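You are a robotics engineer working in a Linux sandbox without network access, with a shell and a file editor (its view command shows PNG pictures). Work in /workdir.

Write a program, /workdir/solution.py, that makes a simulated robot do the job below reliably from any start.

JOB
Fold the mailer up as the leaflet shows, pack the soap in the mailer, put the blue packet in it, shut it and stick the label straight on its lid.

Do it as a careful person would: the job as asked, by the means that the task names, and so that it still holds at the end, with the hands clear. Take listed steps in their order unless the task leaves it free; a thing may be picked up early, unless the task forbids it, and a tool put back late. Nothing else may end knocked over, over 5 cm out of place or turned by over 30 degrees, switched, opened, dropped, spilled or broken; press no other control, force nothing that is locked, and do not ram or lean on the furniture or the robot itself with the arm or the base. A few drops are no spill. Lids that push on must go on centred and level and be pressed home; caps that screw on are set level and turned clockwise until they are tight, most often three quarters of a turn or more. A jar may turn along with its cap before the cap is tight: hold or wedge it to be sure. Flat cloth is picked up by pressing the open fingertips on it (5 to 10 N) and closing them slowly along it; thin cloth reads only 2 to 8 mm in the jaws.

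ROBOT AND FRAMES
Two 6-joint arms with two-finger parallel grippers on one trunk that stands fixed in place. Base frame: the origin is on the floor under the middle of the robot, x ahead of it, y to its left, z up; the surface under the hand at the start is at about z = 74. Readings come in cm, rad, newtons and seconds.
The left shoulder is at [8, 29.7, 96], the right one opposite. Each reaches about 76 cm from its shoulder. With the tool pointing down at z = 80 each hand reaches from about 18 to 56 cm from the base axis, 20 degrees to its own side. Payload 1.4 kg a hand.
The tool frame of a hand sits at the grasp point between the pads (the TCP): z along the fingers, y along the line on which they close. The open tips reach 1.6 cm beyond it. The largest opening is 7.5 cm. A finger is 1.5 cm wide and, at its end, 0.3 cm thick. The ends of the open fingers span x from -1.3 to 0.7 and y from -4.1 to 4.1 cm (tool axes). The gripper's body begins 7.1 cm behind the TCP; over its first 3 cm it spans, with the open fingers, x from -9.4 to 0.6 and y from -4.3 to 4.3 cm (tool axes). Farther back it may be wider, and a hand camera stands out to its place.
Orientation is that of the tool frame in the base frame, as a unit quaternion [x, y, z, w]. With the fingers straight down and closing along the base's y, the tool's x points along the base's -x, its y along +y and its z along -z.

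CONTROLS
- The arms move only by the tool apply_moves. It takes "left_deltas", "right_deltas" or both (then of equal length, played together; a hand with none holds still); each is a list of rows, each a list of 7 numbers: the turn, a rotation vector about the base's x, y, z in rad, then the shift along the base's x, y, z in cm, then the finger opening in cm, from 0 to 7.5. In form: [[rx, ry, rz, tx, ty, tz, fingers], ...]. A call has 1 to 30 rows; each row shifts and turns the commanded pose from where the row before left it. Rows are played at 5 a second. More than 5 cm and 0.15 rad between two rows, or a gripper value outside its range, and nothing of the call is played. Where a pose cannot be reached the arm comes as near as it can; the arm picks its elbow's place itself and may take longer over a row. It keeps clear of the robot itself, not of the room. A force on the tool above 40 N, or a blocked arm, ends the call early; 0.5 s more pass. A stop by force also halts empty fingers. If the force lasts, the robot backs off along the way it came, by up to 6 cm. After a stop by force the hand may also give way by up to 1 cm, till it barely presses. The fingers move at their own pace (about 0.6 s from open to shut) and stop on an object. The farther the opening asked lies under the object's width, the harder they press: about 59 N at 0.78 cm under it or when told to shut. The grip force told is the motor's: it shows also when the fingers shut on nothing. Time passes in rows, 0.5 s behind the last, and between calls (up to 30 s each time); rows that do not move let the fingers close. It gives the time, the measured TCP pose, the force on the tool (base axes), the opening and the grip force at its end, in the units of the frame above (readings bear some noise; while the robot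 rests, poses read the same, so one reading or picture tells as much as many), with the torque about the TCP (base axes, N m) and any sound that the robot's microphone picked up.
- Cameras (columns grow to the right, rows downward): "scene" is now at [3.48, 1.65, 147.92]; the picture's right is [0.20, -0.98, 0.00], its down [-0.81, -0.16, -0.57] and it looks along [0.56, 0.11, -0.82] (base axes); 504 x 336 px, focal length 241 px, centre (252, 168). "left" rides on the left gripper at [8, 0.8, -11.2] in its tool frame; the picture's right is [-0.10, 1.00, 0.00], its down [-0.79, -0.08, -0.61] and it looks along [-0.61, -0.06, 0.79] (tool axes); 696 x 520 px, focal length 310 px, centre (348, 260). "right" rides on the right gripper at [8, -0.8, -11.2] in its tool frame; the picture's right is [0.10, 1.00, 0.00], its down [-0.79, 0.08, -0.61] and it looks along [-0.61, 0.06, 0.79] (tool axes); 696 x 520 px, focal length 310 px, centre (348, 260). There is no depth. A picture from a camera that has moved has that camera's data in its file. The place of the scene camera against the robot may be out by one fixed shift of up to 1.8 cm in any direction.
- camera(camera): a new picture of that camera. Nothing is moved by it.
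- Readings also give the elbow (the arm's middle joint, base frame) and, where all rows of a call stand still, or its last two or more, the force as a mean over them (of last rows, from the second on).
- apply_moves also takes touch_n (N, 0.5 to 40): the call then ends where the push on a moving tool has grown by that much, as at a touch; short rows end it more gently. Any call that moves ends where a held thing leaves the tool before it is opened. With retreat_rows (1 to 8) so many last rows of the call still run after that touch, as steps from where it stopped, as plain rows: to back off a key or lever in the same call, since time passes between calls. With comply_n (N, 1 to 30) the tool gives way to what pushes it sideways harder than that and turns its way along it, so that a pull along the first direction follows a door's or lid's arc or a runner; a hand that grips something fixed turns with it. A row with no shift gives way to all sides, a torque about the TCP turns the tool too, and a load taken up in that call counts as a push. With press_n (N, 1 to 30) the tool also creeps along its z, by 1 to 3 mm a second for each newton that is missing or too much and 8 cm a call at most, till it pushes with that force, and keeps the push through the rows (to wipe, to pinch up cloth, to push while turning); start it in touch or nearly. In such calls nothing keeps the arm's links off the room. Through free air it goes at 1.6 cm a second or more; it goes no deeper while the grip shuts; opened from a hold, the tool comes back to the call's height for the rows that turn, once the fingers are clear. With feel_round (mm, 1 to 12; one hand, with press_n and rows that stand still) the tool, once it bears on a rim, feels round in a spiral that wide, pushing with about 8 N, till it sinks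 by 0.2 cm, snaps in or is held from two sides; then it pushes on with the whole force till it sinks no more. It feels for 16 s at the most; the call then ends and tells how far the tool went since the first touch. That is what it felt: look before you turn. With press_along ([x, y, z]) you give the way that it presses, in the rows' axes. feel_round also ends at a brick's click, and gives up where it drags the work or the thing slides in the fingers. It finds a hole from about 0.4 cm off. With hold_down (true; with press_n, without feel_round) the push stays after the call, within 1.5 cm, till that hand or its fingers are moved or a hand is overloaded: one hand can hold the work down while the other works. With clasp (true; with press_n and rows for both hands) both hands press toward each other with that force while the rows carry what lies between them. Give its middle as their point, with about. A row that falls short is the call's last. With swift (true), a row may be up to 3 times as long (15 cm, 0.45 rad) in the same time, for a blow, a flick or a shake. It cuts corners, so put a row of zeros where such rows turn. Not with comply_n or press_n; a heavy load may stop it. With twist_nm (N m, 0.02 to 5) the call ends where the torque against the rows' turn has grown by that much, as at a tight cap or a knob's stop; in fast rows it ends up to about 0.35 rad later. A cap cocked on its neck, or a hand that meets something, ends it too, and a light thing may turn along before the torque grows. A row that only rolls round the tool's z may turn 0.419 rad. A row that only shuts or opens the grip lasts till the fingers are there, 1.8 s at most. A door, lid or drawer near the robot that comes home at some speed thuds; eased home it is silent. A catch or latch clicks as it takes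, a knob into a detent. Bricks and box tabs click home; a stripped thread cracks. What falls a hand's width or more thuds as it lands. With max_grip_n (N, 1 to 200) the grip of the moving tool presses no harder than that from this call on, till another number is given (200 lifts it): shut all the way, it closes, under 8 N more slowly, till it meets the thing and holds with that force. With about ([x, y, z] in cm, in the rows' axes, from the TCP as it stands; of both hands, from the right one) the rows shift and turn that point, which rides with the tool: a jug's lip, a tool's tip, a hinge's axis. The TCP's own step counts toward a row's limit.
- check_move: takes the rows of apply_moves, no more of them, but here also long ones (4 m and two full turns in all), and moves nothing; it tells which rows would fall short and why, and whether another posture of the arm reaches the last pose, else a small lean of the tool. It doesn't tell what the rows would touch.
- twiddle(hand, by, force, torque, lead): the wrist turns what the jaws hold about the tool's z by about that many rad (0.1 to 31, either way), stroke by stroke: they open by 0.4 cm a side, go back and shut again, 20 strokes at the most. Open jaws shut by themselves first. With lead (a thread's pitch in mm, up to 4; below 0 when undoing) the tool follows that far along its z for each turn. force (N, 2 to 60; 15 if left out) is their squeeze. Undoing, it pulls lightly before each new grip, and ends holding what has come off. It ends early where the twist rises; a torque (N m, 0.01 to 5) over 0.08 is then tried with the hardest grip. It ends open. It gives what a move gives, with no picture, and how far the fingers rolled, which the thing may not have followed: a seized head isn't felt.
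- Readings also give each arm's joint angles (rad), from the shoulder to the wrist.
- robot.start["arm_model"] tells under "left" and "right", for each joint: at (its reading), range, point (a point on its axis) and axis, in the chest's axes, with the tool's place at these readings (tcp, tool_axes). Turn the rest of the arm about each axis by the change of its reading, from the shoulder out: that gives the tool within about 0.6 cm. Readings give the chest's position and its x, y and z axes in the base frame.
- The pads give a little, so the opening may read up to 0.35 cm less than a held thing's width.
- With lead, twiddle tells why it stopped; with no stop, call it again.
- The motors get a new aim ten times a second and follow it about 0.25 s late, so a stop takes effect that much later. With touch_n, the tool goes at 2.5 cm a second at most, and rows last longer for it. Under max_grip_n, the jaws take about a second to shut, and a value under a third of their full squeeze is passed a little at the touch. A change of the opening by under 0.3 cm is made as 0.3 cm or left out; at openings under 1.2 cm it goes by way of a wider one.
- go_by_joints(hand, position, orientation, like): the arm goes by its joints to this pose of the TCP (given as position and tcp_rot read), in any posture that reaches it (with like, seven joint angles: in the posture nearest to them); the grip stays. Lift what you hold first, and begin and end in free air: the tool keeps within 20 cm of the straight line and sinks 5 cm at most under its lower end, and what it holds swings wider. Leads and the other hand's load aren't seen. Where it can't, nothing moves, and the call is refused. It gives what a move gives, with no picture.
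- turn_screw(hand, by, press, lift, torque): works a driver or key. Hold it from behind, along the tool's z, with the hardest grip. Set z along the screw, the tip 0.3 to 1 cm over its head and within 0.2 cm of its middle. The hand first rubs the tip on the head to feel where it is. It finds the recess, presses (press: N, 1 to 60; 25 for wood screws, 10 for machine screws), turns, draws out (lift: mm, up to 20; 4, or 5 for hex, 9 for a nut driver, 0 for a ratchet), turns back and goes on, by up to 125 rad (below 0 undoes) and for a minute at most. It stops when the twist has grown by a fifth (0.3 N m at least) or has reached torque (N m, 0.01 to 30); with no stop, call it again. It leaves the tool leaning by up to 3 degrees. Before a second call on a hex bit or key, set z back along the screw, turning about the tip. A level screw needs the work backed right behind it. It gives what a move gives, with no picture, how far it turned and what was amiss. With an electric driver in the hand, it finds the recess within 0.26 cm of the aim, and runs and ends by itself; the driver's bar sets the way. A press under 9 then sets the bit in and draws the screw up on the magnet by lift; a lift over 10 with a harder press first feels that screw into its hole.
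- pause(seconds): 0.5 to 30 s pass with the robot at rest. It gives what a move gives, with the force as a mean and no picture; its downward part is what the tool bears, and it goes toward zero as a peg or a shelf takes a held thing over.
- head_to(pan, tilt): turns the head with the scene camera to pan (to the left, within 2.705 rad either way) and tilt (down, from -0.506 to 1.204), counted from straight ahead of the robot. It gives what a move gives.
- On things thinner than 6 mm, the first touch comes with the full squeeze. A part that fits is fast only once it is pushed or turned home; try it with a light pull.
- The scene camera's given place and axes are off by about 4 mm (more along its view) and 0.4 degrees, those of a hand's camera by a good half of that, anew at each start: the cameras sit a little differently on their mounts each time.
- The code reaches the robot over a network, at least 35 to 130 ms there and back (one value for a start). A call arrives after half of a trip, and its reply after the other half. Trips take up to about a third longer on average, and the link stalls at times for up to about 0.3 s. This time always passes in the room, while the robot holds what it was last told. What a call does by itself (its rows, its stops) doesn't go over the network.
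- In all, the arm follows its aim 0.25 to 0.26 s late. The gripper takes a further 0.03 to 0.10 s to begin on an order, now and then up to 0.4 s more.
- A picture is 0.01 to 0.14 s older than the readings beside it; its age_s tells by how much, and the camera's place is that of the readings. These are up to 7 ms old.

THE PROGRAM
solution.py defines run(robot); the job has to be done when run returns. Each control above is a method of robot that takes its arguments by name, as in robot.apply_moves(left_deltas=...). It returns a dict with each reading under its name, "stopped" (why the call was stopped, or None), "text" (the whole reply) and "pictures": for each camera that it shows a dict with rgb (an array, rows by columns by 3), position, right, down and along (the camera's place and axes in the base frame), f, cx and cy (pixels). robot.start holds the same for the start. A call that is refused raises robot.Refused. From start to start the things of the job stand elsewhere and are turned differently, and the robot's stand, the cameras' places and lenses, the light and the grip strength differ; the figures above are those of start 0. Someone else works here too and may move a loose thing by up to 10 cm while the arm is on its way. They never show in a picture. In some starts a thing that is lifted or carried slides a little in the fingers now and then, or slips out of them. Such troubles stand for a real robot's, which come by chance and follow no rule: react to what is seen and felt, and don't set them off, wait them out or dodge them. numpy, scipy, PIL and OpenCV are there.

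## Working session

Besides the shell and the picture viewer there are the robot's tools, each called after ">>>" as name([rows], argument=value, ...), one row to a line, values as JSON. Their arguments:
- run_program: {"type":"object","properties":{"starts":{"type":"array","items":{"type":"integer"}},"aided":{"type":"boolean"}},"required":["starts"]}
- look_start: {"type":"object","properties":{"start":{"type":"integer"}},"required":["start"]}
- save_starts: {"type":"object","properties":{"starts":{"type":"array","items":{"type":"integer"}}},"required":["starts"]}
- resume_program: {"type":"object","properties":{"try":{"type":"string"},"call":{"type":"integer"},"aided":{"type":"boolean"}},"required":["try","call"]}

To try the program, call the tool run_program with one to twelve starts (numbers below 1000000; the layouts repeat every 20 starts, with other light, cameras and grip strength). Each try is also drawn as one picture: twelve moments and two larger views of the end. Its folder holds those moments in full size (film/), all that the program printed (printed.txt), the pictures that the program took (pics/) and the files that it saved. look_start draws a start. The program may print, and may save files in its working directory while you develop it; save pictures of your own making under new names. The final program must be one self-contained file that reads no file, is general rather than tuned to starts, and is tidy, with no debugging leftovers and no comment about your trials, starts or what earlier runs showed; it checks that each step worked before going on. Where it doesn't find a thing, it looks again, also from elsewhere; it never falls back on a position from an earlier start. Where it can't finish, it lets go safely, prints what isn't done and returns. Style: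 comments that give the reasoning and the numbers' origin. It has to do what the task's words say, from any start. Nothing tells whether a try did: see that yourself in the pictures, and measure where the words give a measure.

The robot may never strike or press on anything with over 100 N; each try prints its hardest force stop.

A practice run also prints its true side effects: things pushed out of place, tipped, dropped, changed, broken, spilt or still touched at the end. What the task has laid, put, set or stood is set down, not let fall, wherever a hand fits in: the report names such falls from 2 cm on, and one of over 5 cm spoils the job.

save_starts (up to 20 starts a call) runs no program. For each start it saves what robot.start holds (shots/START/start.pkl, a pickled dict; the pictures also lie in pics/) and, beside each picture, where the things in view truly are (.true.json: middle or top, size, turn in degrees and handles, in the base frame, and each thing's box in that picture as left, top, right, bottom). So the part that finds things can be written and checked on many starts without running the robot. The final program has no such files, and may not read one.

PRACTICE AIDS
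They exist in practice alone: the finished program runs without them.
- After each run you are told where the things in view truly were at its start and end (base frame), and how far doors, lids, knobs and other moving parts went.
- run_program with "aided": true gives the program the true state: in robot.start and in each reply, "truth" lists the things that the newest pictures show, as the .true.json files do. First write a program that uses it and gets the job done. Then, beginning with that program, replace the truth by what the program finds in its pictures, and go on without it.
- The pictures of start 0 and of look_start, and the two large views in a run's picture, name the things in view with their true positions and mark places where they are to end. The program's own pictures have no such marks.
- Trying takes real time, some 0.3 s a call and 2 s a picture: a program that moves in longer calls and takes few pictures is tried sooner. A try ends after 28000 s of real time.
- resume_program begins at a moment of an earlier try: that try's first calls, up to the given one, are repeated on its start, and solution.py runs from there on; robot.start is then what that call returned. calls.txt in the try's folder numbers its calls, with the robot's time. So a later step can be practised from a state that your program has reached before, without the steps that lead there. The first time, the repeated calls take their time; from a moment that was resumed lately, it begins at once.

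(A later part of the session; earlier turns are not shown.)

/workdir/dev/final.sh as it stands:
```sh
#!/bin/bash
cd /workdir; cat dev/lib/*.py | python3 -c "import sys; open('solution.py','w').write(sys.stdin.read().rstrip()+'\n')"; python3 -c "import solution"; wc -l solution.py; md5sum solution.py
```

```bash
cd /workdir; diff -r dev/lib dev/lib_094; dev/final.sh; rm -rf dev/lib_095; cp -r dev/lib dev/lib_095; awk 'length>120' solution.py | wc -l
```

```text
diff -r dev/lib/f_tray.py dev/lib_094/f_tray.py
288,292c288,290
<         # Near the trunk the hand has to lean away from it, and at arm's length toward it.
<         above, astride = rig.choose(arm, [
<             (0.08 * abs(lean), placed(frame @ shift(y=-0.5 - 0.07 * max(lean, 0)), arm,
<                                       [front_grip(90 + lean, 5, radius) for radius in (7.5, 2.6)]))
<             for lean in (-6, 0, 6, 12)])
---
>         above, astride = rig.choose(arm, [          # near the trunk, the hand has to lean away from it
>             (0.08 * lean, placed(frame @ shift(y=-0.5 - 0.07 * lean), arm,
>                                  [front_grip(90 + lean, 5, radius) for radius in (7.5, 2.6)])) for lean in (0, 6, 12)])
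diff -r dev/lib/g_pack.py dev/lib_094/g_pack.py
374,375c374
<     # The grip itself is surer than a look from the other arm, so only a clear slip is believed.
<     return np.eye(4) if seen is None or alike(seen, level, 0.9, 7) else inv(level) @ seen
---
>     return np.eye(4) if seen is None or alike(seen, level, 0.5, 2) else inv(level) @ seen
diff -r dev/lib/h_main.py dev/lib_094/h_main.py
27c27
<                  [side_grip(0), side_grip(4, 9), front_grip(90, 5), front_grip(84, 5, 7.5)]),
---
>                  [side_grip(0), side_grip(4, 9), front_grip(90, 5)]),
2503 solution.py
0dff459bab3bdb174fd873d334ca2715  solution.py
0
```

>>> run_program(starts=[212,213,214,215,216,217,218,219,224,226,231,232])

```text
start 212: the program ran to its end; ended at 1093 s after 649 calls; force stops 0; side effects: none; picture: runs/095_start212/film.png
truly, at the start (base frame, cm): mailer middle [48.4, -17.4, 74.1], turned -16.0 degrees; soap middle [32.8, 33.6, 74.9], turned -144.0 degrees; mailer inside top [48.5, -17.0, 74.3], turned -16.0 degrees; blue packet middle [30.4, 2.0, 74.8], turned -117.0 degrees; label middle [53.7, -37.1, 81.5], turned -79.0 degrees; mailer left lid wing middle [43.0, 0.3, 74.1], turned to 0.0 degrees (shut 90.0, open 0.0); mailer left back ear middle [39.8, -6.9, 74.1], turned to 0.0 degrees (shut 90.0, open 0.0); mailer left inner wall middle [31.2, -12.4, 74.1], turned to -0.0 degrees (shut 90.0, open 0.0); mailer left wall top middle [34.0, -13.2, 74.1], turned to -0.0 degrees (shut 90.0, open 0.0); mailer left front ear middle [35.5, -21.6, 74.1], turned to -0.0 degrees (shut 90.0, open 0.0); mailer left outer wall middle [36.9, -14.0, 74.1], turned to -0.0 degrees (shut 90.0, open 0.0); mailer tuck flap middle [54.8, 4.4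, 74.1], turned to -0.0 degrees (shut 90.0, open 0.0); mailer lid middle [52.7, -2.5, 74.1], turned to -0.0 degrees (shut 90.0, open 0.0); mailer back wall middle [50.6, -9.9, 74.1], turned to -0.0 degrees (shut 90.0, open 0.0); mailer front wall middle [46.2, -24.8, 74.1], turned to 0.0 degrees (shut 90.0, open 0.0); mailer right lid wing middle [62.5, -5.3, 74.1], turned to 0.0 degrees (shut 90.0, open 0.0)
truly, at the end (base frame, cm): label middle [39.8, 4.1, 79.4], turned -91.0 degrees; folded red t-shirt middle [46.9, 55.5, 77.1], turned -89.0 degrees; folded red t-shirt middle [47.2, 55.9, 75.0], turned -91.0 degrees; bottle cap middle [43.7, -80.5, 75.1], turned 90.0 degrees; label feeder middle [58.2, -36.2, 77.7], turned -79.0 degrees; mailer left wall top middle [39.9, 15.2, 79.5], turned to 81.9 degrees (shut 90.0, open 0.0); mailer left outer wall middle [39.9, 15.5, 76.8], turned to 89.5 degrees (shut 90.0, open 0.0)
truly, parts that move: mailer left lid wing turns from 90 (shut) to 0 (open) degrees: 0 at the start, 0 to 141.3 on the way, 88.8 at the end; mailer left back ear turns from 90 (shut) to 0 (open) degrees: 0 at the start, -9.1 to 133.7 on the way, 89.5 at the end; mailer left inner wall turns from 90 (shut) to 0 (open) degrees: -0 at the start, -0.1 to 106 on the way, 97.3 at the end; mailer left wall top turns from 90 (shut) to 0 (open) degrees: -0 at the start, -0.2 to 99.4 on the way, 81.9 at the end; mailer left front ear turns from 90 (shut) to 0 (open) degrees: -0 at the start, -12.3 to 141.9 on the way, 89.4 at the end; mailer left outer wall turns from 90 (shut) to 0 (open) degrees: -0 at the start, -0 to 90.5 on the way, 89.5 at the end; mailer tuck flap turns from 90 (shut) to 0 (open) degrees: -0 at the start, -0.8 to 143.2 on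 the way, 88.1 at the end; mailer lid turns from 90 (shut) to 0 (open) degrees: -0 at the start, -3.2 to 91.5 on the way, 91.4 at the end
Trouble in locking the right side: a side wall did not come up.
The label lies 0.2 cm from its place, turned by 0.5 degrees.
The mailer is folded, packed, shut and labelled.

start 213: the program ran to its end; ended at 953 s after 586 calls; force stops 0; side effects: none; picture: runs/095_start213/film.png
truly, at the start (base frame, cm): mailer middle [37.9, 12.6, 74.1], turned -71.0 degrees; soap middle [28.6, 44.7, 74.9], turned -161.0 degrees; mailer inside top [38.2, 12.8, 74.3], turned -71.0 degrees; blue packet middle [45.7, 39.8, 74.8], turned -179.0 degrees; label middle [32.6, -28.8, 81.5], turned -79.0 degrees; mailer left wall top middle [32.9, 26.8, 74.1], turned to -0.0 degrees (shut 90.0, open 0.0); mailer left inner wall middle [31.9, 29.5, 74.1], turned to -0.0 degrees (shut 90.0, open 0.0); mailer left outer wall middle [33.9, 23.9, 74.1], turned to -0.0 degrees (shut 90.0, open 0.0); mailer left front ear middle [26.9, 20.7, 74.1], turned to -0.0 degrees (shut 90.0, open 0.0); mailer right front ear middle [34.3, -0.5, 74.1], turned to -0.0 degrees (shut 90.0, open 0.0); mailer left back ear middle [41.4, 25.7, 74.1], turned to 0.0 degrees (shut 90.0, open 0.0); mailer front wall middle [30.5, 10.1, 74.1], turned to 0.0 degrees (shut 90.0, open 0.0); mailer right outer wall middle [41.8, 1.3, 74.1], turned to -0.0 degrees (shut 90.0, open 0.0); mailer right wall top middle [42.8, -1.5, 74.1], turned to -0.0 degrees (shut 90.0, open 0.0); mailer right inner wall middle [43.8, -4.3, 74.1], turned to 0.0 degrees (shut 90.0, open 0.0); mailer back wall middle [45.2, 15.2, 74.1], turned to -0.0 degrees (shut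 90.0, open 0.0)
truly, at the end (base frame, cm): label middle [40.0, 4.9, 79.4], turned -90.0 degrees; bottle cap middle [38.7, -65.5, 75.1], turned 90.0 degrees; folded red t-shirt middle [41.9, 70.5, 77.1], turned -89.0 degrees; label feeder middle [37.1, -27.9, 77.7], turned -79.0 degrees; folded red t-shirt middle [42.2, 70.9, 75.0], turned -91.0 degrees; refill bottle middle [47.7, -71.5, 80.9], turned 4.0 degrees; refill bottle middle [47.7, -80.0, 80.9], turned -90.0 degrees; refill bottle middle [56.2, -71.5, 80.9], turned 51.0 degrees; mailer left wall top middle [39.7, 15.4, 79.5], turned to 80.0 degrees (shut 90.0, open 0.0)
truly, parts that move: mailer left wall top turns from 90 (shut) to 0 (open) degrees: -0 at the start, -0 to 99.2 on the way, 80 at the end; mailer left inner wall turns from 90 (shut) to 0 (open) degrees: -0 at the start, -0 to 110 on the way, 99.1 at the end; mailer left outer wall turns from 90 (shut) to 0 (open) degrees: -0 at the start, -0 to 90.5 on the way, 89.6 at the end; mailer left front ear turns from 90 (shut) to 0 (open) degrees: -0 at the start, -11.7 to 142 on the way, 89.4 at the end; mailer right front ear turns from 90 (shut) to 0 (open) degrees: -0 at the start, -11.7 to 139.9 on the way, 89.4 at the end; mailer left back ear turns from 90 (shut) to 0 (open) degrees: 0 at the start, -8 to 137.6 on the way, 89.5 at the end; mailer front wall turns from 90 (shut) to 0 (open) degrees: 0 at the start, 0 to 142 on the way, 89.3 at the end; mailer right outer wall turns from 90 (shut) to 0 (open) degrees: -0 at the start, -0 to 90.5 on the way, 89.5 at the end
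Trouble in packing the soap: the soap slipped out of the fingers.
The label lies 0.3 cm from its place, turned by 0.0 degrees.
The mailer is folded, packed, shut and labelled.

start 214: the program ran to its end; ended at 1032 s after 596 calls; force stops 0; side effects: none; picture: runs/095_start214/film.png
truly, at the start (base frame, cm): mailer middle [38.5, 2.7, 74.1], turned -78.0 degrees; soap middle [32.8, 30.0, 74.9], turned 158.0 degrees; mailer inside top [38.9, 2.7, 74.3], turned -78.0 degrees; blue packet middle [51.0, 23.3, 74.8], turned 52.0 degrees; label middle [46.1, -30.4, 81.5], turned -126.0 degrees; mailer right front ear middle [33.3, -9.9, 74.1], turned to 0.0 degrees (shut 90.0, open 0.0); mailer right outer wall middle [40.9, -9.1, 74.2], turned to 0.0 degrees (shut 90.0, open 0.0); mailer right wall top middle [41.5, -12.0, 74.2], turned to -0.0 degrees (shut 90.0, open 0.0); mailer right inner wall middle [42.1, -14.9, 74.2], turned to -0.0 degrees (shut 90.0, open 0.0); mailer front wall middle [30.9, 1.1, 74.1], turned to 0.0 degrees (shut 90.0, open 0.0); mailer left inner wall middle [35.0, 20.2, 74.1], turned to -0.0 degrees (shut 90.0, open 0.0); mailer left wall top middle [35.5, 17.4, 74.1], turned to -0.0 degrees (shut 90.0, open 0.0); mailer left outer wall middle [36.1, 14.4, 74.1], turned to -0.0 degrees (shut 90.0, open 0.0); mailer left front ear middle [28.8, 12.1, 74.1], turned to -0.0 degrees (shut 90.0, open 0.0); mailer right back ear middle [48.3, -6.8, 74.2], turned to 0.0 degrees (shut 90.0, open 0.0); mailer left back ear middle [43.8, 15.2, 74.1], turned to 0.0 degrees (shut 90.0, open 0.0)
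truly, at the end (base frame, cm): label middle [41.5, 3.9, 79.4], turned -90.0 degrees; folded red t-shirt middle [41.9, 60.5, 77.1], turned -89.0 degrees; folded red t-shirt middle [42.2, 60.9, 75.0], turned -91.0 degrees; bottle cap middle [38.7, -75.5, 75.1], turned 90.0 degrees; label feeder middle [49.8, -33.1, 77.7], turned -126.0 degrees; refill bottle middle [47.7, -81.5, 80.9], turned 4.0 degrees; mailer left wall top middle [41.1, 14.9, 79.5], turned to 81.2 degrees (shut 90.0, open 0.0)
truly, parts that move: mailer right front ear turns from 90 (shut) to 0 (open) degrees: 0 at the start, -9.9 to 141.8 on the way, 89.4 at the end; mailer right outer wall turns from 90 (shut) to 0 (open) degrees: 0 at the start, -0.2 to 90.5 on the way, 89.5 at the end; mailer right wall top turns from 90 (shut) to 0 (open) degrees: -0 at the start, -0.3 to 97.6 on the way, 81.5 at the end; mailer right inner wall turns from 90 (shut) to 0 (open) degrees: -0 at the start, -0 to 110.1 on the way, 97.6 at the end; mailer front wall turns from 90 (shut) to 0 (open) degrees: 0 at the start, 0 to 141.2 on the way, 89.3 at the end; mailer left inner wall turns from 90 (shut) to 0 (open) degrees: -0 at the start, -0 to 109.7 on the way, 97.9 at the end; mailer left wall top turns from 90 (shut) to 0 (open) degrees: -0 at the start, -0 to 99.4 on the way, 81.2 at the end; mailer left outer wall turns from 90 (shut) to 0 (open) degrees: -0 at the start, -0 to 90.5 on the way, 89.5 at the end
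The label lies 0.2 cm from its place, turned by 0.0 degrees.
The mailer is folded, packed, shut and labelled.

start 215: the program ran to its end; ended at 667 s after 372 calls; force stops 0; side effects: none; picture: runs/095_start215/film.png
truly, at the start (base frame, cm): mailer middle [32.3, -1.2, 74.1], turned -81.0 degrees; soap middle [47.5, 18.2, 74.9], turned -152.0 degrees; mailer inside top [32.7, -1.1, 74.3], turned -81.0 degrees; blue packet middle [36.8, 23.0, 74.8], turned 12.0 degrees; label middle [42.2, -24.4, 81.5], turned -114.0 degrees; mailer right outer wall middle [34.2, -13.0, 74.1], turned to -0.0 degrees (shut 90.0, open 0.0); mailer right front ear middle [26.6, -13.5, 74.1], turned to -0.0 degrees (shut 90.0, open 0.0); mailer right wall top middle [34.7, -15.9, 74.1], turned to -0.0 degrees (shut 90.0, open 0.0); mailer right inner wall middle [35.2, -18.8, 74.1], turned to 0.0 degrees (shut 90.0, open 0.0); mailer right back ear middle [41.7, -11.0, 74.1], turned to 0.0 degrees (shut 90.0, open 0.0); mailer front wall middle [24.6, -2.4, 74.1], turned to 0.0 degrees (shut 90.0, open 0.0); mailer left wall top middle [29.8, 13.6, 74.1], turned to -0.0 degrees (shut 90.0, open 0.0); mailer left outer wall middle [30.3, 10.7, 74.1], turned to -0.0 degrees (shut 90.0, open 0.0); mailer left inner wall middle [29.3, 16.5, 74.1], turned to -0.0 degrees (shut 90.0, open 0.0); mailer left back ear middle [38.0, 11.2, 74.1], turned to 0.0 degrees (shut 90.0, open 0.0); mailer back wall middle [40.0, 0.1, 74.1], turned to -0.0 degrees (shut 90.0, open 0.0)
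truly, at the end (base frame, cm): mailer middle [42.0, 4.2, 74.1], turned -51.0 degrees; soap middle [19.2, 46.8, 74.9], turned -89.0 degrees; mailer inside top [42.3, 4.4, 74.3], turned -51.0 degrees; blue packet middle [51.1, 38.6, 74.8], turned 0.0 degrees; label middle [42.2, -24.4, 81.5], turned -114.0 degrees; folded red t-shirt middle [36.9, 60.5, 77.1], turned -89.0 degrees; folded red t-shirt middle [37.2, 60.9, 75.0], turned -91.0 degrees; bottle cap middle [33.7, -75.5, 75.1], turned 90.0 degrees; refill bottle middle [42.7, -81.5, 80.9], turned 4.0 degrees; label feeder middle [46.3, -26.2, 77.7], turned -114.0 degrees; mailer left lid wing middle [39.6, 15.2, 84.5], turned to 0.0 degrees (shut 90.0, open 0.0); refill bottle middle [51.2, -81.5, 80.9], turned 51.0 degrees
truly, parts that move: mailer right outer wall turns from 90 (shut) to 0 (open) degrees: -0 at the start, -0.1 to 90.5 on the way, 89.5 at the end; mailer right front ear turns from 90 (shut) to 0 (open) degrees: -0 at the start, -11.3 to 145.7 on the way, 89.4 at the end; mailer right wall top turns from 90 (shut) to 0 (open) degrees: -0 at the start, -0.3 to 93.9 on the way, 79.5 at the end; mailer right inner wall turns from 90 (shut) to 0 (open) degrees: 0 at the start, 0 to 110.7 on the way, 99.6 at the end; mailer right back ear turns from 90 (shut) to 0 (open) degrees: 0 at the start, -8.3 to 139.5 on the way, 89.8 at the end; mailer front wall turns from 90 (shut) to 0 (open) degrees: 0 at the start, 0 to 141.8 on the way, 89.2 at the end; mailer left wall top turns from 90 (shut) to 0 (open) degrees: -0 at the start, -0.1 to 99.3 on the way, 81.2 at the end; mailer left outer wall turns from 90 (shut) to 0 (open) degrees: -0 at the start, -0 to 90.5 on the way, 89.5 at the end
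Trouble in packing the soap: the soap is no longer there.
Trouble in packing the soap: the soap is no longer there.
Trouble in packing the soap: the soap is no longer there.
Trouble in packing the soap: the soap is no longer there.
Not done: packing the soap, packing the blue packet, folding the right wing and the tuck flap, folding the left wing, shutting the lid, laying the label on the lid, pressing the label down, checking that the label is straight.

start 216: the program ran to its end; ended at 1055 s after 597 calls; force stops 0; side effects: none; picture: runs/095_start216/film.png
truly, at the start (base frame, cm): mailer middle [40.5, -1.2, 74.1], turned 103.0 degrees; soap middle [33.6, 25.2, 74.9], turned 144.0 degrees; mailer inside top [40.1, -1.3, 74.3], turned 103.0 degrees; blue packet middle [44.3, 38.5, 74.8], turned 23.0 degrees; mailer right inner wall middle [36.5, 16.2, 74.1], turned to 0.0 degrees (shut 90.0, open 0.0); mailer back wall middle [32.9, -3.0, 74.1], turned to -0.0 degrees (shut 90.0, open 0.0); mailer left back ear middle [35.5, -13.9, 74.1], turned to 0.0 degrees (shut 90.0, open 0.0); mailer right wall top middle [37.1, 13.4, 74.1], turned to -0.0 degrees (shut 90.0, open 0.0); mailer lid middle [25.4, -4.7, 74.1], turned to -0.0 degrees (shut 90.0, open 0.0); mailer left lid wing middle [27.6, -14.5, 74.1], turned to 0.0 degrees (shut 90.0, open 0.0); mailer right outer wall middle [37.8, 10.5, 74.1], turned to -0.0 degrees (shut 90.0, open 0.0); mailer left outer wall middle [43.2, -12.9, 74.1], turned to -0.0 degrees (shut 90.0, open 0.0); mailer right back ear middle [30.5, 8.0, 74.1], turned to 0.0 degrees (shut 90.0, open 0.0); mailer left wall top middle [43.9, -15.8, 74.1], turned to -0.0 degrees (shut 90.0, open 0.0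); mailer tuck flap middle [18.4, -6.3, 74.1], turned to -0.0 degrees (shut 90.0, open 0.0); mailer right front ear middle [45.4, 11.5, 74.1], turned to -0.0 degrees (shut 90.0, open 0.0)
truly, at the end (base frame, cm): label middle [40.4, 3.8, 79.4], turned -90.0 degrees; label feeder middle [36.1, -42.7, 77.7], turned -96.0 degrees; folded red t-shirt middle [41.9, 55.5, 77.1], turned -89.0 degrees; folded red t-shirt middle [42.2, 55.9, 75.0], turned -91.0 degrees; bottle cap middle [38.7, -80.5, 75.1], turned 90.0 degrees; mailer left wall top middle [40.5, 14.7, 79.5], turned to 80.5 degrees (shut 90.0, open 0.0); mailer left outer wall middle [40.5, 15.0, 76.8], turned to 89.5 degrees (shut 90.0, open 0.0)
truly, parts that move: mailer right inner wall turns from 90 (shut) to 0 (open) degrees: 0 at the start, 0 to 110 on the way, 98.5 at the end; mailer back wall turns from 90 (shut) to 0 (open) degrees: -0 at the start, -0 to 140.3 on the way, 91.2 at the end; mailer left back ear turns from 90 (shut) to 0 (open) degrees: 0 at the start, -1.1 to 137.9 on the way, 89.5 at the end; mailer right wall top turns from 90 (shut) to 0 (open) degrees: -0 at the start, -0.2 to 98.9 on the way, 80.6 at the end; mailer lid turns from 90 (shut) to 0 (open) degrees: -0 at the start, -2.8 to 91.4 on the way, 91.4 at the end; mailer left lid wing turns from 90 (shut) to 0 (open) degrees: 0 at the start, 0 to 140.5 on the way, 88.8 at the end; mailer right outer wall turns from 90 (shut) to 0 (open) degrees: -0 at the start, -0 to 90.5 on the way, 89.5 at the end; mailer left outer wall turns from 90 (shut) to 0 (open) degrees: -0 at the start, -0 to 90.5 on the way, 89.5 at the end
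The label lies 0.2 cm from its place, turned by 0.5 degrees.
The mailer is folded, packed, shut and labelled.

start 217: the program ran to its end; ended at 1050 s after 590 calls; force stops 0; side effects: none; picture: runs/095_start217/film.png
truly, at the start (base frame, cm): mailer middle [29.0, 12.2, 74.1], turned -71.0 degrees; soap middle [48.9, 42.1, 74.9], turned -27.0 degrees; mailer inside top [29.4, 12.4, 74.3], turned -71.0 degrees; blue packet middle [38.9, 35.6, 74.8], turned -82.0 degrees; label middle [36.7, -18.1, 81.5], turned -58.0 degrees; mailer right front ear middle [25.4, -0.8, 74.1], turned to -0.0 degrees (shut 90.0, open 0.0); mailer right outer wall middle [32.9, 0.9, 74.1], turned to -0.0 degrees (shut 90.0, open 0.0); mailer right wall top middle [33.8, -1.9, 74.1], turned to -0.0 degrees (shut 90.0, open 0.0); mailer right inner wall middle [34.8, -4.7, 74.1], turned to 0.0 degrees (shut 90.0, open 0.0); mailer front wall middle [21.7, 9.8, 74.1], turned to 0.0 degrees (shut 90.0, open 0.0); mailer right back ear middle [39.9, 4.1, 74.1], turned to 0.0 degrees (shut 90.0, open 0.0); mailer back wall middle [36.4, 14.8, 74.1], turned to -0.0 degrees (shut 90.0, open 0.0); label feeder middle [40.6, -15.7, 77.7], turned -58.0 degrees; mailer left inner wall middle [23.3, 29.2, 74.1], turned to -0.0 degrees (shut 90.0, open 0.0); mailer left back ear middle [32.7, 25.3, 74.1], turned to 0.0 degrees (shut 90.0, open 0.0); mailer left wall top middle [24.2, 26.4, 74.1], turned to -0.0 degrees (shut 90.0, open 0.0)
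truly, at the end (base frame, cm): label middle [39.8, 8.3, 79.4], turned -89.0 degrees; bottle cap middle [33.7, -65.5, 75.1], turned 90.0 degrees; folded red t-shirt middle [36.9, 70.5, 77.1], turned -89.0 degrees; folded red t-shirt middle [37.2, 70.9, 75.0], turned -91.0 degrees; refill bottle middle [42.7, -71.5, 80.9], turned 4.0 degrees; refill bottle middle [51.2, -71.5, 80.9], turned 51.0 degrees; refill bottle middle [42.7, -80.0, 80.9], turned -90.0 degrees; mailer left wall top middle [39.2, 19.3, 79.5], turned to 80.4 degrees (shut 90.0, open 0.0); mailer left outer wall middle [39.2, 19.7, 76.8], turned to 89.5 degrees (shut 90.0, open 0.0); mailer left inner wall middle [39.2, 19.0, 77.0], turned to 98.7 degrees (shut 90.0, open 0.0); mailer left lid wing middle [39.3, 18.6, 77.3], turned to 88.8 degrees (shut 90.0, open 0.0); refill bottle middle [51.2, -80.0, 80.9], turned -43.0 degrees; label feeder middle [40.6, -15.7, 77.7], turned -58.0 degrees
truly, parts that move: mailer right front ear turns from 90 (shut) to 0 (open) degrees: -0 at the start, -11.6 to 142.9 on the way, 89.4 at the end; mailer right outer wall turns from 90 (shut) to 0 (open) degrees: -0 at the start, -0 to 90.5 on the way, 89.5 at the end; mailer right wall top turns from 90 (shut) to 0 (open) degrees: -0 at the start, -0.2 to 98.4 on the way, 82.1 at the end; mailer right inner wall turns from 90 (shut) to 0 (open) degrees: 0 at the start, -0.1 to 109.7 on the way, 97.1 at the end; mailer front wall turns from 90 (shut) to 0 (open) degrees: 0 at the start, 0 to 141.9 on the way, 89.2 at the end; mailer right back ear turns from 90 (shut) to 0 (open) degrees: 0 at the start, -8.2 to 139.8 on the way, 89.5 at the end; mailer back wall turns from 90 (shut) to 0 (open) degrees: -0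 at the start, -0 to 122.8 on the way, 91.2 at the end; mailer left inner wall turns from 90 (shut) to 0 (open) degrees: -0 at the start, -0 to 109.9 on the way, 98.7 at the end
The label lies 0.3 cm from its place, turned by 1.0 degrees.
The mailer is folded, packed, shut and labelled.

start 218: the program ran to its end; ended at 1046 s after 611 calls; force stops 0; side effects: none; picture: runs/095_start218/film.png
truly, at the start (base frame, cm): mailer middle [35.2, -0.6, 74.1], turned -115.0 degrees; soap middle [28.8, 42.2, 74.9], turned 43.0 degrees; mailer inside top [35.5, -0.8, 74.3], turned -115.0 degrees; blue packet middle [44.0, 26.9, 74.8], turned 45.0 degrees; label middle [40.4, -26.1, 81.5], turned -108.0 degrees; mailer right outer wall middle [30.0, -11.5, 74.1], turned to -0.0 degrees (shut 90.0, open 0.0); mailer right wall top middle [28.7, -14.2, 74.1], turned to -0.0 degrees (shut 90.0, open 0.0); mailer right back ear middle [37.3, -14.1, 74.1], turned to 0.0 degrees (shut 90.0, open 0.0); mailer right front ear middle [23.4, -7.5, 74.1], turned to -0.0 degrees (shut 90.0, open 0.0); mailer right inner wall middle [27.5, -16.8, 74.1], turned to 0.0 degrees (shut 90.0, open 0.0); mailer back wall middle [42.2, -4.0, 74.1], turned to -0.0 degrees (shut 90.0, open 0.0); mailer front wall middle [28.1, 2.7, 74.1], turned to 0.0 degrees (shut 90.0, open 0.0); mailer right lid wing middle [44.9, -16.4, 74.1], turned to 0.0 degrees (shut 90.0, open 0.0); mailer lid middle [49.1, -7.2, 74.1], turned to -0.0 degrees (shut 90.0, open 0.0); mailer left front ear middle [33.1, 12.8, 74.1], turned to -0.0 degrees (shut 90.0, open 0.0); label feeder middle [44.7, -27.5, 77.7], turned -108.0 degrees
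truly, at the end (base frame, cm): label middle [40.0, 4.1, 79.4], turned -88.0 degrees; folded red t-shirt middle [36.9, 65.5, 77.1], turned -89.0 degrees; folded red t-shirt middle [37.2, 65.9, 75.0], turned -91.0 degrees; bottle cap middle [33.7, -70.5, 75.1], turned 90.0 degrees; refill bottle middle [42.7, -76.5, 80.9], turned 4.0 degrees; label feeder middle [44.7, -27.5, 77.7], turned -108.0 degrees; refill bottle middle [51.2, -76.5, 80.9], turned 51.0 degrees; mailer left wall top middle [39.6, 15.1, 79.5], turned to 81.7 degrees (shut 90.0, open 0.0)
truly, parts that move: mailer right outer wall turns from 90 (shut) to 0 (open) degrees: -0 at the start, -0 to 90.5 on the way, 89.5 at the end; mailer right wall top turns from 90 (shut) to 0 (open) degrees: -0 at the start, -0.3 to 97.8 on the way, 81.8 at the end; mailer right back ear turns from 90 (shut) to 0 (open) degrees: 0 at the start, -8.1 to 142.7 on the way, 89.5 at the end; mailer right front ear turns from 90 (shut) to 0 (open) degrees: -0 at the start, -11.8 to 137.8 on the way, 89.4 at the end; mailer right inner wall turns from 90 (shut) to 0 (open) degrees: 0 at the start, 0 to 106.4 on the way, 97.4 at the end; mailer back wall turns from 90 (shut) to 0 (open) degrees: -0 at the start, -0 to 140 on the way, 91.2 at the end; mailer front wall turns from 90 (shut) to 0 (open) degrees: 0 at the start, 0 to 142.1 on the way, 89.3 at the end; mailer right lid wing turns from 90 (shut) to 0 (open) degrees: 0 at the start, 0 to 142 on the way, 88.8 at the end
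Trouble in making room: the packet slipped out of the fingers.
Trouble in packing the blue packet: the packet slipped out of the fingers.
The label lies 0.1 cm from its place, turned by 1.5 degrees.
The mailer is folded, packed, shut and labelled.

start 219: the program ran to its end; ended at 1002 s after 600 calls; force stops 0; side effects: none; picture: runs/095_start219/film.png
truly, at the start (base frame, cm): mailer middle [37.3, -0.4, 74.1], turned -142.0 degrees; soap middle [53.5, 24.1, 74.9], turned 136.0 degrees; mailer inside top [37.6, -0.7, 74.3], turned -142.0 degrees; blue packet middle [31.6, 21.1, 74.8], turned 125.0 degrees; label middle [33.5, -31.4, 81.5], turned -70.0 degrees; mailer right back ear middle [33.1, -13.3, 74.1], turned to 0.0 degrees (shut 90.0, open 0.0); mailer right outer wall middle [27.8, -7.7, 74.1], turned to -0.0 degrees (shut 90.0, open 0.0); mailer right wall top middle [25.5, -9.5, 74.1], turned to -0.0 degrees (shut 90.0, open 0.0); mailer right inner wall middle [23.2, -11.3, 74.1], turned to 0.0 degrees (shut 90.0, open 0.0); mailer right lid wing middle [38.8, -18.8, 74.1], turned to 0.0 degrees (shut 90.0, open 0.0); mailer back wall middle [42.1, -6.5, 74.1], turned to -0.0 degrees (shut 90.0, open 0.0); mailer front wall middle [32.6, 5.8, 74.1], turned to 0.0 degrees (shut 90.0, open 0.0); mailer right front ear middle [23.8, -1.1, 74.1], turned to -0.0 degrees (shut 90.0, open 0.0); mailer left front ear middle [41.5, 12.6, 74.1], turned to -0.0 degrees (shut 90.0, open 0.0); label feeder middle [37.8, -29.9, 77.7], turned -70.0 degrees; mailer lid middle [46.8, -12.6, 74.1], turned to -0.0 degrees (shut 90.0, open 0.0)
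truly, at the end (base frame, cm): label middle [40.8, 3.7, 79.4], turned -92.0 degrees; folded red t-shirt middle [41.9, 60.5, 77.1], turned -89.0 degrees; folded red t-shirt middle [42.2, 60.9, 75.0], turned -91.0 degrees; label feeder middle [37.8, -29.9, 77.7], turned -70.0 degrees; bottle cap middle [38.7, -75.5, 75.1], turned 90.0 degrees; refill bottle middle [47.7, -81.5, 80.9], turned 4.0 degrees; mailer left wall top middle [41.2, 14.4, 79.5], turned to 80.0 degrees (shut 90.0, open 0.0); mailer left outer wall middle [41.2, 14.7, 76.8], turned to 89.6 degrees (shut 90.0, open 0.0)
truly, parts that move: mailer right back ear turns from 90 (shut) to 0 (open) degrees: 0 at the start, -7.8 to 139.9 on the way, 89.5 at the end; mailer right outer wall turns from 90 (shut) to 0 (open) degrees: -0 at the start, -0 to 90.5 on the way, 89.5 at the end; mailer right wall top turns from 90 (shut) to 0 (open) degrees: -0 at the start, -0.2 to 98.2 on the way, 80.8 at the end; mailer right inner wall turns from 90 (shut) to 0 (open) degrees: 0 at the start, -0.1 to 110.2 on the way, 98.3 at the end; mailer right lid wing turns from 90 (shut) to 0 (open) degrees: 0 at the start, 0 to 146.4 on the way, 88.8 at the end; mailer back wall turns from 90 (shut) to 0 (open) degrees: -0 at the start, -0 to 139.9 on the way, 91.2 at the end; mailer front wall turns from 90 (shut) to 0 (open) degrees: 0 at the start, 0 to 141.3 on the way, 89.3 at the end; mailer right front ear turns from 90 (shut) to 0 (open) degrees: -0 at the start, -10.3 to 137.5 on the way, 89.4 at the end
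The label lies 0.3 cm from its place, turned by 0.5 degrees.
The mailer is folded, packed, shut and labelled.

start 224: the program ran to its end; ended at 698 s after 342 calls; force stops 4, the hardest at 40 N; side effects: none; picture: runs/095_start224/film.png
truly, at the start (base frame, cm): mailer middle [41.8, 13.7, 74.1], turned -76.0 degrees; soap middle [52.6, 47.2, 74.9], turned 104.0 degrees; mailer inside top [42.2, 13.8, 74.3], turned -76.0 degrees; blue packet middle [52.7, 35.8, 74.8], turned -166.0 degrees; label middle [41.9, -21.0, 81.5], turned -69.0 degrees; mailer right front ear middle [37.0, 1.0, 74.1], turned to -0.0 degrees (shut 90.0, open 0.0); mailer front wall middle [34.2, 11.9, 74.1], turned to 0.0 degrees (shut 90.0, open 0.0); mailer right outer wall middle [44.6, 2.1, 74.1], turned to -0.0 degrees (shut 90.0, open 0.0); mailer right wall top middle [45.3, -0.8, 74.1], turned to -0.0 degrees (shut 90.0, open 0.0); mailer right inner wall middle [46.0, -3.6, 74.1], turned to 0.0 degrees (shut 90.0, open 0.0); mailer left front ear middle [31.7, 22.9, 74.1], turned to -0.0 degrees (shut 90.0, open 0.0); mailer left inner wall middle [37.6, 31.1, 74.1], turned to -0.0 degrees (shut 90.0, open 0.0); mailer left wall top middle [38.3, 28.3, 74.1], turned to -0.0 degrees (shut 90.0, open 0.0); mailer left outer wall middle [39.0, 25.4, 74.1], turned to -0.0 degrees (shut 90.0, open 0.0); label feeder middle [46.1, -19.3, 77.7], turned -69.0 degrees; mailer right back ear middle [51.9, 4.6, 74.1], turned to 0.0 degrees (shut 90.0, open 0.0)
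truly, at the end (base frame, cm): mailer middle [35.5, 9.3, 74.2], turned -74.0 degrees; soap middle [52.6, 47.2, 74.9], turned 104.0 degrees; mailer inside top [35.9, 9.5, 74.3], turned -74.0 degrees; blue packet middle [52.7, 35.8, 74.8], turned -166.0 degrees; label middle [41.9, -21.0, 81.5], turned -69.0 degrees; bottle cap middle [43.7, -65.5, 75.1], turned 90.0 degrees; mailer left inner wall middle [30.6, 26.6, 74.2], turned to -0.0 degrees (shut 90.0, open 0.0); folded red t-shirt middle [46.9, 70.5, 77.1], turned -89.0 degrees; mailer left wall top middle [31.4, 23.8, 74.2], turned to 0.0 degrees (shut 90.0, open 0.0); folded red t-shirt middle [47.2, 71.0, 75.0], turned -91.0 degrees; mailer left outer wall middle [32.2, 20.9, 74.2], turned to 0.0 degrees (shut 90.0, open 0.0); mailer left front ear middle [25.1, 18.1, 74.2], turned to 0.0 degrees (shut 90.0, open 0.0); mailer left back ear middle [39.8, 22.2, 74.2], turned to 0.0 degrees (shut 90.0, open 0.0); refill bottle middle [52.7, -71.5, 80.9], turned 4.0 degrees; mailer left lid wing middle [47.7, 23.3, 74.2], turned to 0.0 degrees (shut 90.0, open 0.0)
truly, parts that move: mailer right front ear turns from 90 (shut) to 0 (open) degrees: -0 at the start, -0 to -0 on the way, 0 at the end; mailer front wall turns from 90 (shut) to 0 (open) degrees: 0 at the start, 0 to 0 on the way, 0 at the end; mailer right outer wall turns from 90 (shut) to 0 (open) degrees: -0 at the start, -0 to 0.2 on the way, 0.2 at the end; mailer right wall top turns from 90 (shut) to 0 (open) degrees: -0 at the start, -0 to 0.1 on the way, 0.1 at the end; mailer right inner wall turns from 90 (shut) to 0 (open) degrees: 0 at the start, 0 to 0 on the way, -0 at the end; mailer left front ear turns from 90 (shut) to 0 (open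) degrees: -0 at the start, -0 to -0 on the way, 0 at the end; mailer left inner wall turns from 90 (shut) to 0 (open) degrees: -0 at the start, -0 to -0 on the way, -0 at the end; mailer left wall top turns from 90 (shut) to 0 (open) degrees: -0 at the start, -0 to -0 on the way, 0 at the end
Trouble in folding the front wall: the lid did not come up.
Trouble in folding the front wall: the lid did not come up.
Trouble in folding the front wall: the lid did not come up.
Trouble in folding the front wall: the lid did not come up.
Not done: folding the front wall, folding the back wall, folding the left ears, folding the right ears, locking the right side, locking the left side, packing the soap, packing the blue packet, folding the right wing and the tuck flap, folding the left wing, shutting the lid, laying the label on the lid, pressing the label down, checking that the label is straight.

start 226: the program ran to its end; ended at 1023 s after 612 calls; force stops 0; side effects: none; picture: runs/095_start226/film.png
truly, at the start (base frame, cm): mailer middle [41.2, -10.7, 74.1], turned 129.0 degrees; soap middle [40.1, 23.2, 74.9], turned -146.0 degrees; mailer inside top [40.9, -11.0, 74.3], turned 129.0 degrees; blue packet middle [48.3, 36.2, 74.8], turned -116.0 degrees; label middle [56.8, -36.5, 81.5], turned -129.0 degrees; mailer back wall middle [35.1, -15.7, 74.1], turned to -0.0 degrees (shut 90.0, open 0.0); mailer lid middle [29.2, -20.5, 74.1], turned to -0.0 degrees (shut 90.0, open 0.0); mailer left back ear middle [42.3, -24.3, 74.1], turned to 0.0 degrees (shut 90.0, open 0.0); mailer left lid wing middle [35.6, -28.4, 74.1], turned to 0.0 degrees (shut 90.0, open 0.0); mailer right back ear middle [28.2, -6.9, 74.1], turned to 0.0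 degrees (shut 90.0, open 0.0); mailer right lid wing middle [22.8, -12.7, 74.1], turned to 0.0 degrees (shut 90.0, open 0.0); mailer left outer wall middle [48.8, -20.0, 74.1], turned to -0.0 degrees (shut 90.0, open 0.0); mailer tuck flap middle [23.6, -25.1, 74.1], turned to -0.0 degrees (shut 90.0, open 0.0); mailer right outer wall middle [33.6, -1.4, 74.1], turned to -0.0 degrees (shut 90.0, open 0.0); mailer left wall top middle [50.7, -22.3, 74.1], turned to -0.0 degrees (shut 90.0, open 0.0); mailer front wall middle [47.2, -5.8, 74.1], turned to 0.0 degrees (shut 90.0, open 0.0)
truly, at the end (base frame, cm): label middle [39.8, 3.3, 79.4], turned -90.0 degrees; folded red t-shirt middle [41.9, 55.5, 77.1], turned -89.0 degrees; folded red t-shirt middle [42.2, 55.9, 75.0], turned -91.0 degrees; bottle cap middle [38.7, -80.5, 75.1], turned 90.0 degrees; mailer left wall top middle [39.5, 14.1, 79.5], turned to 80.0 degrees (shut 90.0, open 0.0); label feeder middle [60.3, -39.3, 77.7], turned -129.0 degrees
truly, parts that move: mailer back wall turns from 90 (shut) to 0 (open) degrees: -0 at the start, -0 to 121.2 on the way, 91.2 at the end; mailer lid turns from 90 (shut) to 0 (open) degrees: -0 at the start, -3.4 to 91.5 on the way, 91.4 at the end; mailer left back ear turns from 90 (shut) to 0 (open) degrees: 0 at the start, -1.2 to 142.6 on the way, 89.5 at the end; mailer left lid wing turns from 90 (shut) to 0 (open) degrees: 0 at the start, -0.1 to 140.8 on the way, 88.8 at the end; mailer right back ear turns from 90 (shut) to 0 (open) degrees: 0 at the start, -7.7 to 134.4 on the way, 89.5 at the end; mailer right lid wing turns from 90 (shut) to 0 (open) degrees: 0 at the start, 0 to 142.8 on the way, 88.8 at the end; mailer left outer wall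 turns from 90 (shut) to 0 (open) degrees: -0 at the start, -0 to 90.5 on the way, 89.6 at the end; mailer tuck flap turns from 90 (shut) to 0 (open) degrees: -0 at the start, -0 to 141.3 on the way, 88.1 at the end
The label lies 0.1 cm from its place, turned by 0.0 degrees.
The mailer is folded, packed, shut and labelled.

start 231: the program ran to its end; ended at 988 s after 590 calls; force stops 0; side effects: none; picture: runs/095_start231/film.png
truly, at the start (base frame, cm): mailer middle [41.8, -10.1, 74.1], turned -33.0 degrees; soap middle [51.7, 29.8, 74.9], turned 121.0 degrees; mailer inside top [42.0, -9.8, 74.3], turned -33.0 degrees; blue packet middle [29.4, 7.4, 74.8], turned 67.0 degrees; label middle [36.6, -40.2, 81.5], turned -60.0 degrees; mailer front wall middle [37.5, -16.6, 74.1], turned to 0.0 degrees (shut 90.0, open 0.0); mailer left back ear middle [36.6, 2.5, 74.1], turned to 0.0 degrees (shut 90.0, open 0.0); mailer left front ear middle [28.2, -10.3, 74.1], turned to -0.0 degrees (shut 90.0, open 0.0); mailer left lid wing middle [41.8, 8.4, 74.1], turned to 0.0 degrees (shut 90.0, open 0.0); mailer left inner wall middle [26.8, -0.3, 74.1], turned to -0.0 degrees (shut 90.0, open 0.0); mailer right front ear middle [46.9, -22.7, 74.1], turned to -0.0 degrees (shut 90.0, open 0.0); mailer left wall top middle [29.2, -1.9, 74.1], turned to -0.0 degrees (shut 90.0, open 0.0); mailer left outer wall middle [31.7, -3.5, 74.1], turned to -0.0 degrees (shut 90.0, open 0.0); label feeder middle [40.6, -37.9, 77.7], turned -60.0 degrees; mailer right outer wall middle [51.8, -16.7, 74.1], turned to -0.0 degrees (shut 90.0, open 0.0); mailer back wall middle [46.1, -3.6, 74.1], turned to -0.0 degrees (shut 90.0, open 0.0)
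truly, at the end (base frame, cm): label middle [41.9, -3.8, 79.4], turned -88.0 degrees; folded red t-shirt middle [41.9, 55.5, 77.1], turned -89.0 degrees; folded red t-shirt middle [42.2, 55.9, 75.0], turned -91.0 degrees; label feeder middle [40.6, -37.9, 77.7], turned -60.0 degrees
truly, parts that move: mailer front wall turns from 90 (shut) to 0 (open) degrees: 0 at the start, 0 to 142.2 on the way, 89.3 at the end; mailer left back ear turns from 90 (shut) to 0 (open) degrees: 0 at the start, -8.5 to 136.5 on the way, 89.5 at the end; mailer left front ear turns from 90 (shut) to 0 (open) degrees: -0 at the start, -12.2 to 146.2 on the way, 89.4 at the end; mailer left lid wing turns from 90 (shut) to 0 (open) degrees: 0 at the start, -0.8 to 138.1 on the way, 88.8 at the end; mailer left inner wall turns from 90 (shut) to 0 (open) degrees: -0 at the start, -0 to 109.9 on the way, 99.3 at the end; mailer right front ear turns from 90 (shut) to 0 (open) degrees: -0 at the start, -12.2 to 139.1 on the way, 89.4 at the end; mailer left wall top turns from 90 (shut) to 0 (open) degrees: -0 at the start, -0.1 to 99.3 on the way, 79.8 at the end; mailer left outer wall turns from 90 (shut) to 0 (open) degrees: -0 at the start, -0 to 90.5 on the way, 89.6 at the end
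Trouble in making room: the packet slipped out of the fingers.
The label lies 0.6 cm from its place, turned by 0.5 degrees.
The mailer is folded, packed, shut and labelled.

start 232: the program ran to its end; ended at 1047 s after 624 calls; force stops 0; side effects: none; picture: runs/095_start232/film.png
truly, at the start (base frame, cm): mailer middle [48.4, -17.4, 74.1], turned -16.0 degrees; soap middle [32.8, 33.6, 74.9], turned -144.0 degrees; mailer inside top [48.5, -17.0, 74.3], turned -16.0 degrees; blue packet middle [30.4, 2.0, 74.8], turned -117.0 degrees; label middle [53.7, -37.1, 81.5], turned -79.0 degrees; mailer left front ear middle [35.5, -21.6, 74.1], turned to -0.0 degrees (shut 90.0, open 0.0); mailer left wall top middle [34.0, -13.2, 74.1], turned to -0.0 degrees (shut 90.0, open 0.0); mailer left outer wall middle [36.9, -14.0, 74.1], turned to -0.0 degrees (shut 90.0, open 0.0); mailer left inner wall middle [31.2, -12.4, 74.1], turned to -0.0 degrees (shut 90.0, open 0.0); mailer front wall middle [46.2, -24.8, 74.1], turned to 0.0 degrees (shut 90.0, open 0.0); mailer left lid wing middle [43.0, 0.3, 74.1], turned to 0.0 degrees (shut 90.0, open 0.0); mailer left back ear middle [39.8, -6.9, 74.1], turned to 0.0 degrees (shut 90.0, open 0.0); mailer back wall middle [50.6, -9.9, 74.1], turned to -0.0 degrees (shut 90.0, open 0.0); mailer right front ear middle [57.1, -27.9, 74.1], turned to -0.0 degrees (shut 90.0, open 0.0); label feeder middle [58.2, -36.2, 77.7], turned -79.0 degrees; mailer lid middle [52.7, -2.5, 74.1], turned to -0.0 degrees (shut 90.0, open 0.0)
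truly, at the end (base frame, cm): label middle [39.5, 4.3, 79.4], turned -90.0 degrees; folded red t-shirt middle [46.9, 55.5, 77.1], turned -89.0 degrees; folded red t-shirt middle [47.2, 55.9, 75.0], turned -91.0 degrees; bottle cap middle [43.7, -80.5, 75.1], turned 90.0 degrees; label feeder middle [58.2, -36.2, 77.7], turned -79.0 degrees; mailer left wall top middle [39.6, 15.1, 79.5], turned to 81.3 degrees (shut 90.0, open 0.0); mailer left outer wall middle [39.6, 15.5, 76.8], turned to 89.5 degrees (shut 90.0, open 0.0)
truly, parts that move: mailer left front ear turns from 90 (shut) to 0 (open) degrees: -0 at the start, -12.9 to 143.3 on the way, 89.4 at the end; mailer left wall top turns from 90 (shut) to 0 (open) degrees: -0 at the start, -0 to 99.5 on the way, 81.3 at the end; mailer left outer wall turns from 90 (shut) to 0 (open) degrees: -0 at the start, -0 to 90.5 on the way, 89.5 at the end; mailer left inner wall turns from 90 (shut) to 0 (open) degrees: -0 at the start, -0 to 109.5 on the way, 97.8 at the end; mailer front wall turns from 90 (shut) to 0 (open) degrees: 0 at the start, 0 to 142.6 on the way, 89.3 at the end; mailer left lid wing turns from 90 (shut) to 0 (open) degrees: 0 at the start, 0 to 138.9 on the way, 88.8 at the end; mailer left back ear turns from 90 (shut) to 0 (open) degrees: 0 at the start, -1.1 to 138 on the way, 89.5 at the end; mailer back wall turns from 90 (shut) to 0 (open) degrees: -0 at the start, -0 to 119.9 on the way, 91.2 at the end
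The label lies 0.2 cm from its place, turned by 1.5 degrees.
The mailer is folded, packed, shut and labelled.
```

```bash
cd /workdir; ls runs/095_start215 runs/095_start215/pics | tail -40; tail -30 runs/095_start215/calls.txt | cut -c1-220
```

```text
339_left.json
339_left.png
340_right.json
340_right.png
360_scene.json
360_scene.png
361_scene.json
361_scene.png
362_scene.json
362_scene.png
364_left.json
364_left.png
366_left.json
366_left.png
370_left.json
370_left.png
373_scene.json
373_scene.png
374_scene.json
374_scene.png
375_scene.json
375_scene.png
383_left.json
383_left.png
385_scene.json
385_scene.png
386_scene.json
386_scene.png
387_scene.json
387_scene.png
393_left.json
393_left.png
395_scene.json
395_scene.png
396_scene.json
396_scene.png
397_scene.json
397_scene.png
404_left.json
404_left.png
343 609.4 s apply_moves
344 610.1 s apply_moves
345 611.3 s apply_moves
346 615.5 s apply_moves
347 616.4 s apply_moves
348 623.3 s apply_moves
349 624.0 s apply_moves
350 624.1 s camera
351 626.7 s apply_moves
352 626.7 s camera
353 626.9 s camera
354 627.0 s camera
355 630.5 s apply_moves
356 631.7 s apply_moves
357 635.8 s apply_moves
358 636.8 s apply_moves
359 643.6 s apply_moves
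360 643.6 s camera
361 646.2 s apply_moves
362 646.3 s camera
363 646.4 s camera
364 646.6 s camera
365 650.1 s apply_moves
366 651.3 s apply_moves
367 655.5 s apply_moves
368 656.4 s apply_moves
369 663.4 s apply_moves
370 664.2 s apply_moves
371 664.2 s camera
372 666.8 s apply_moves
```

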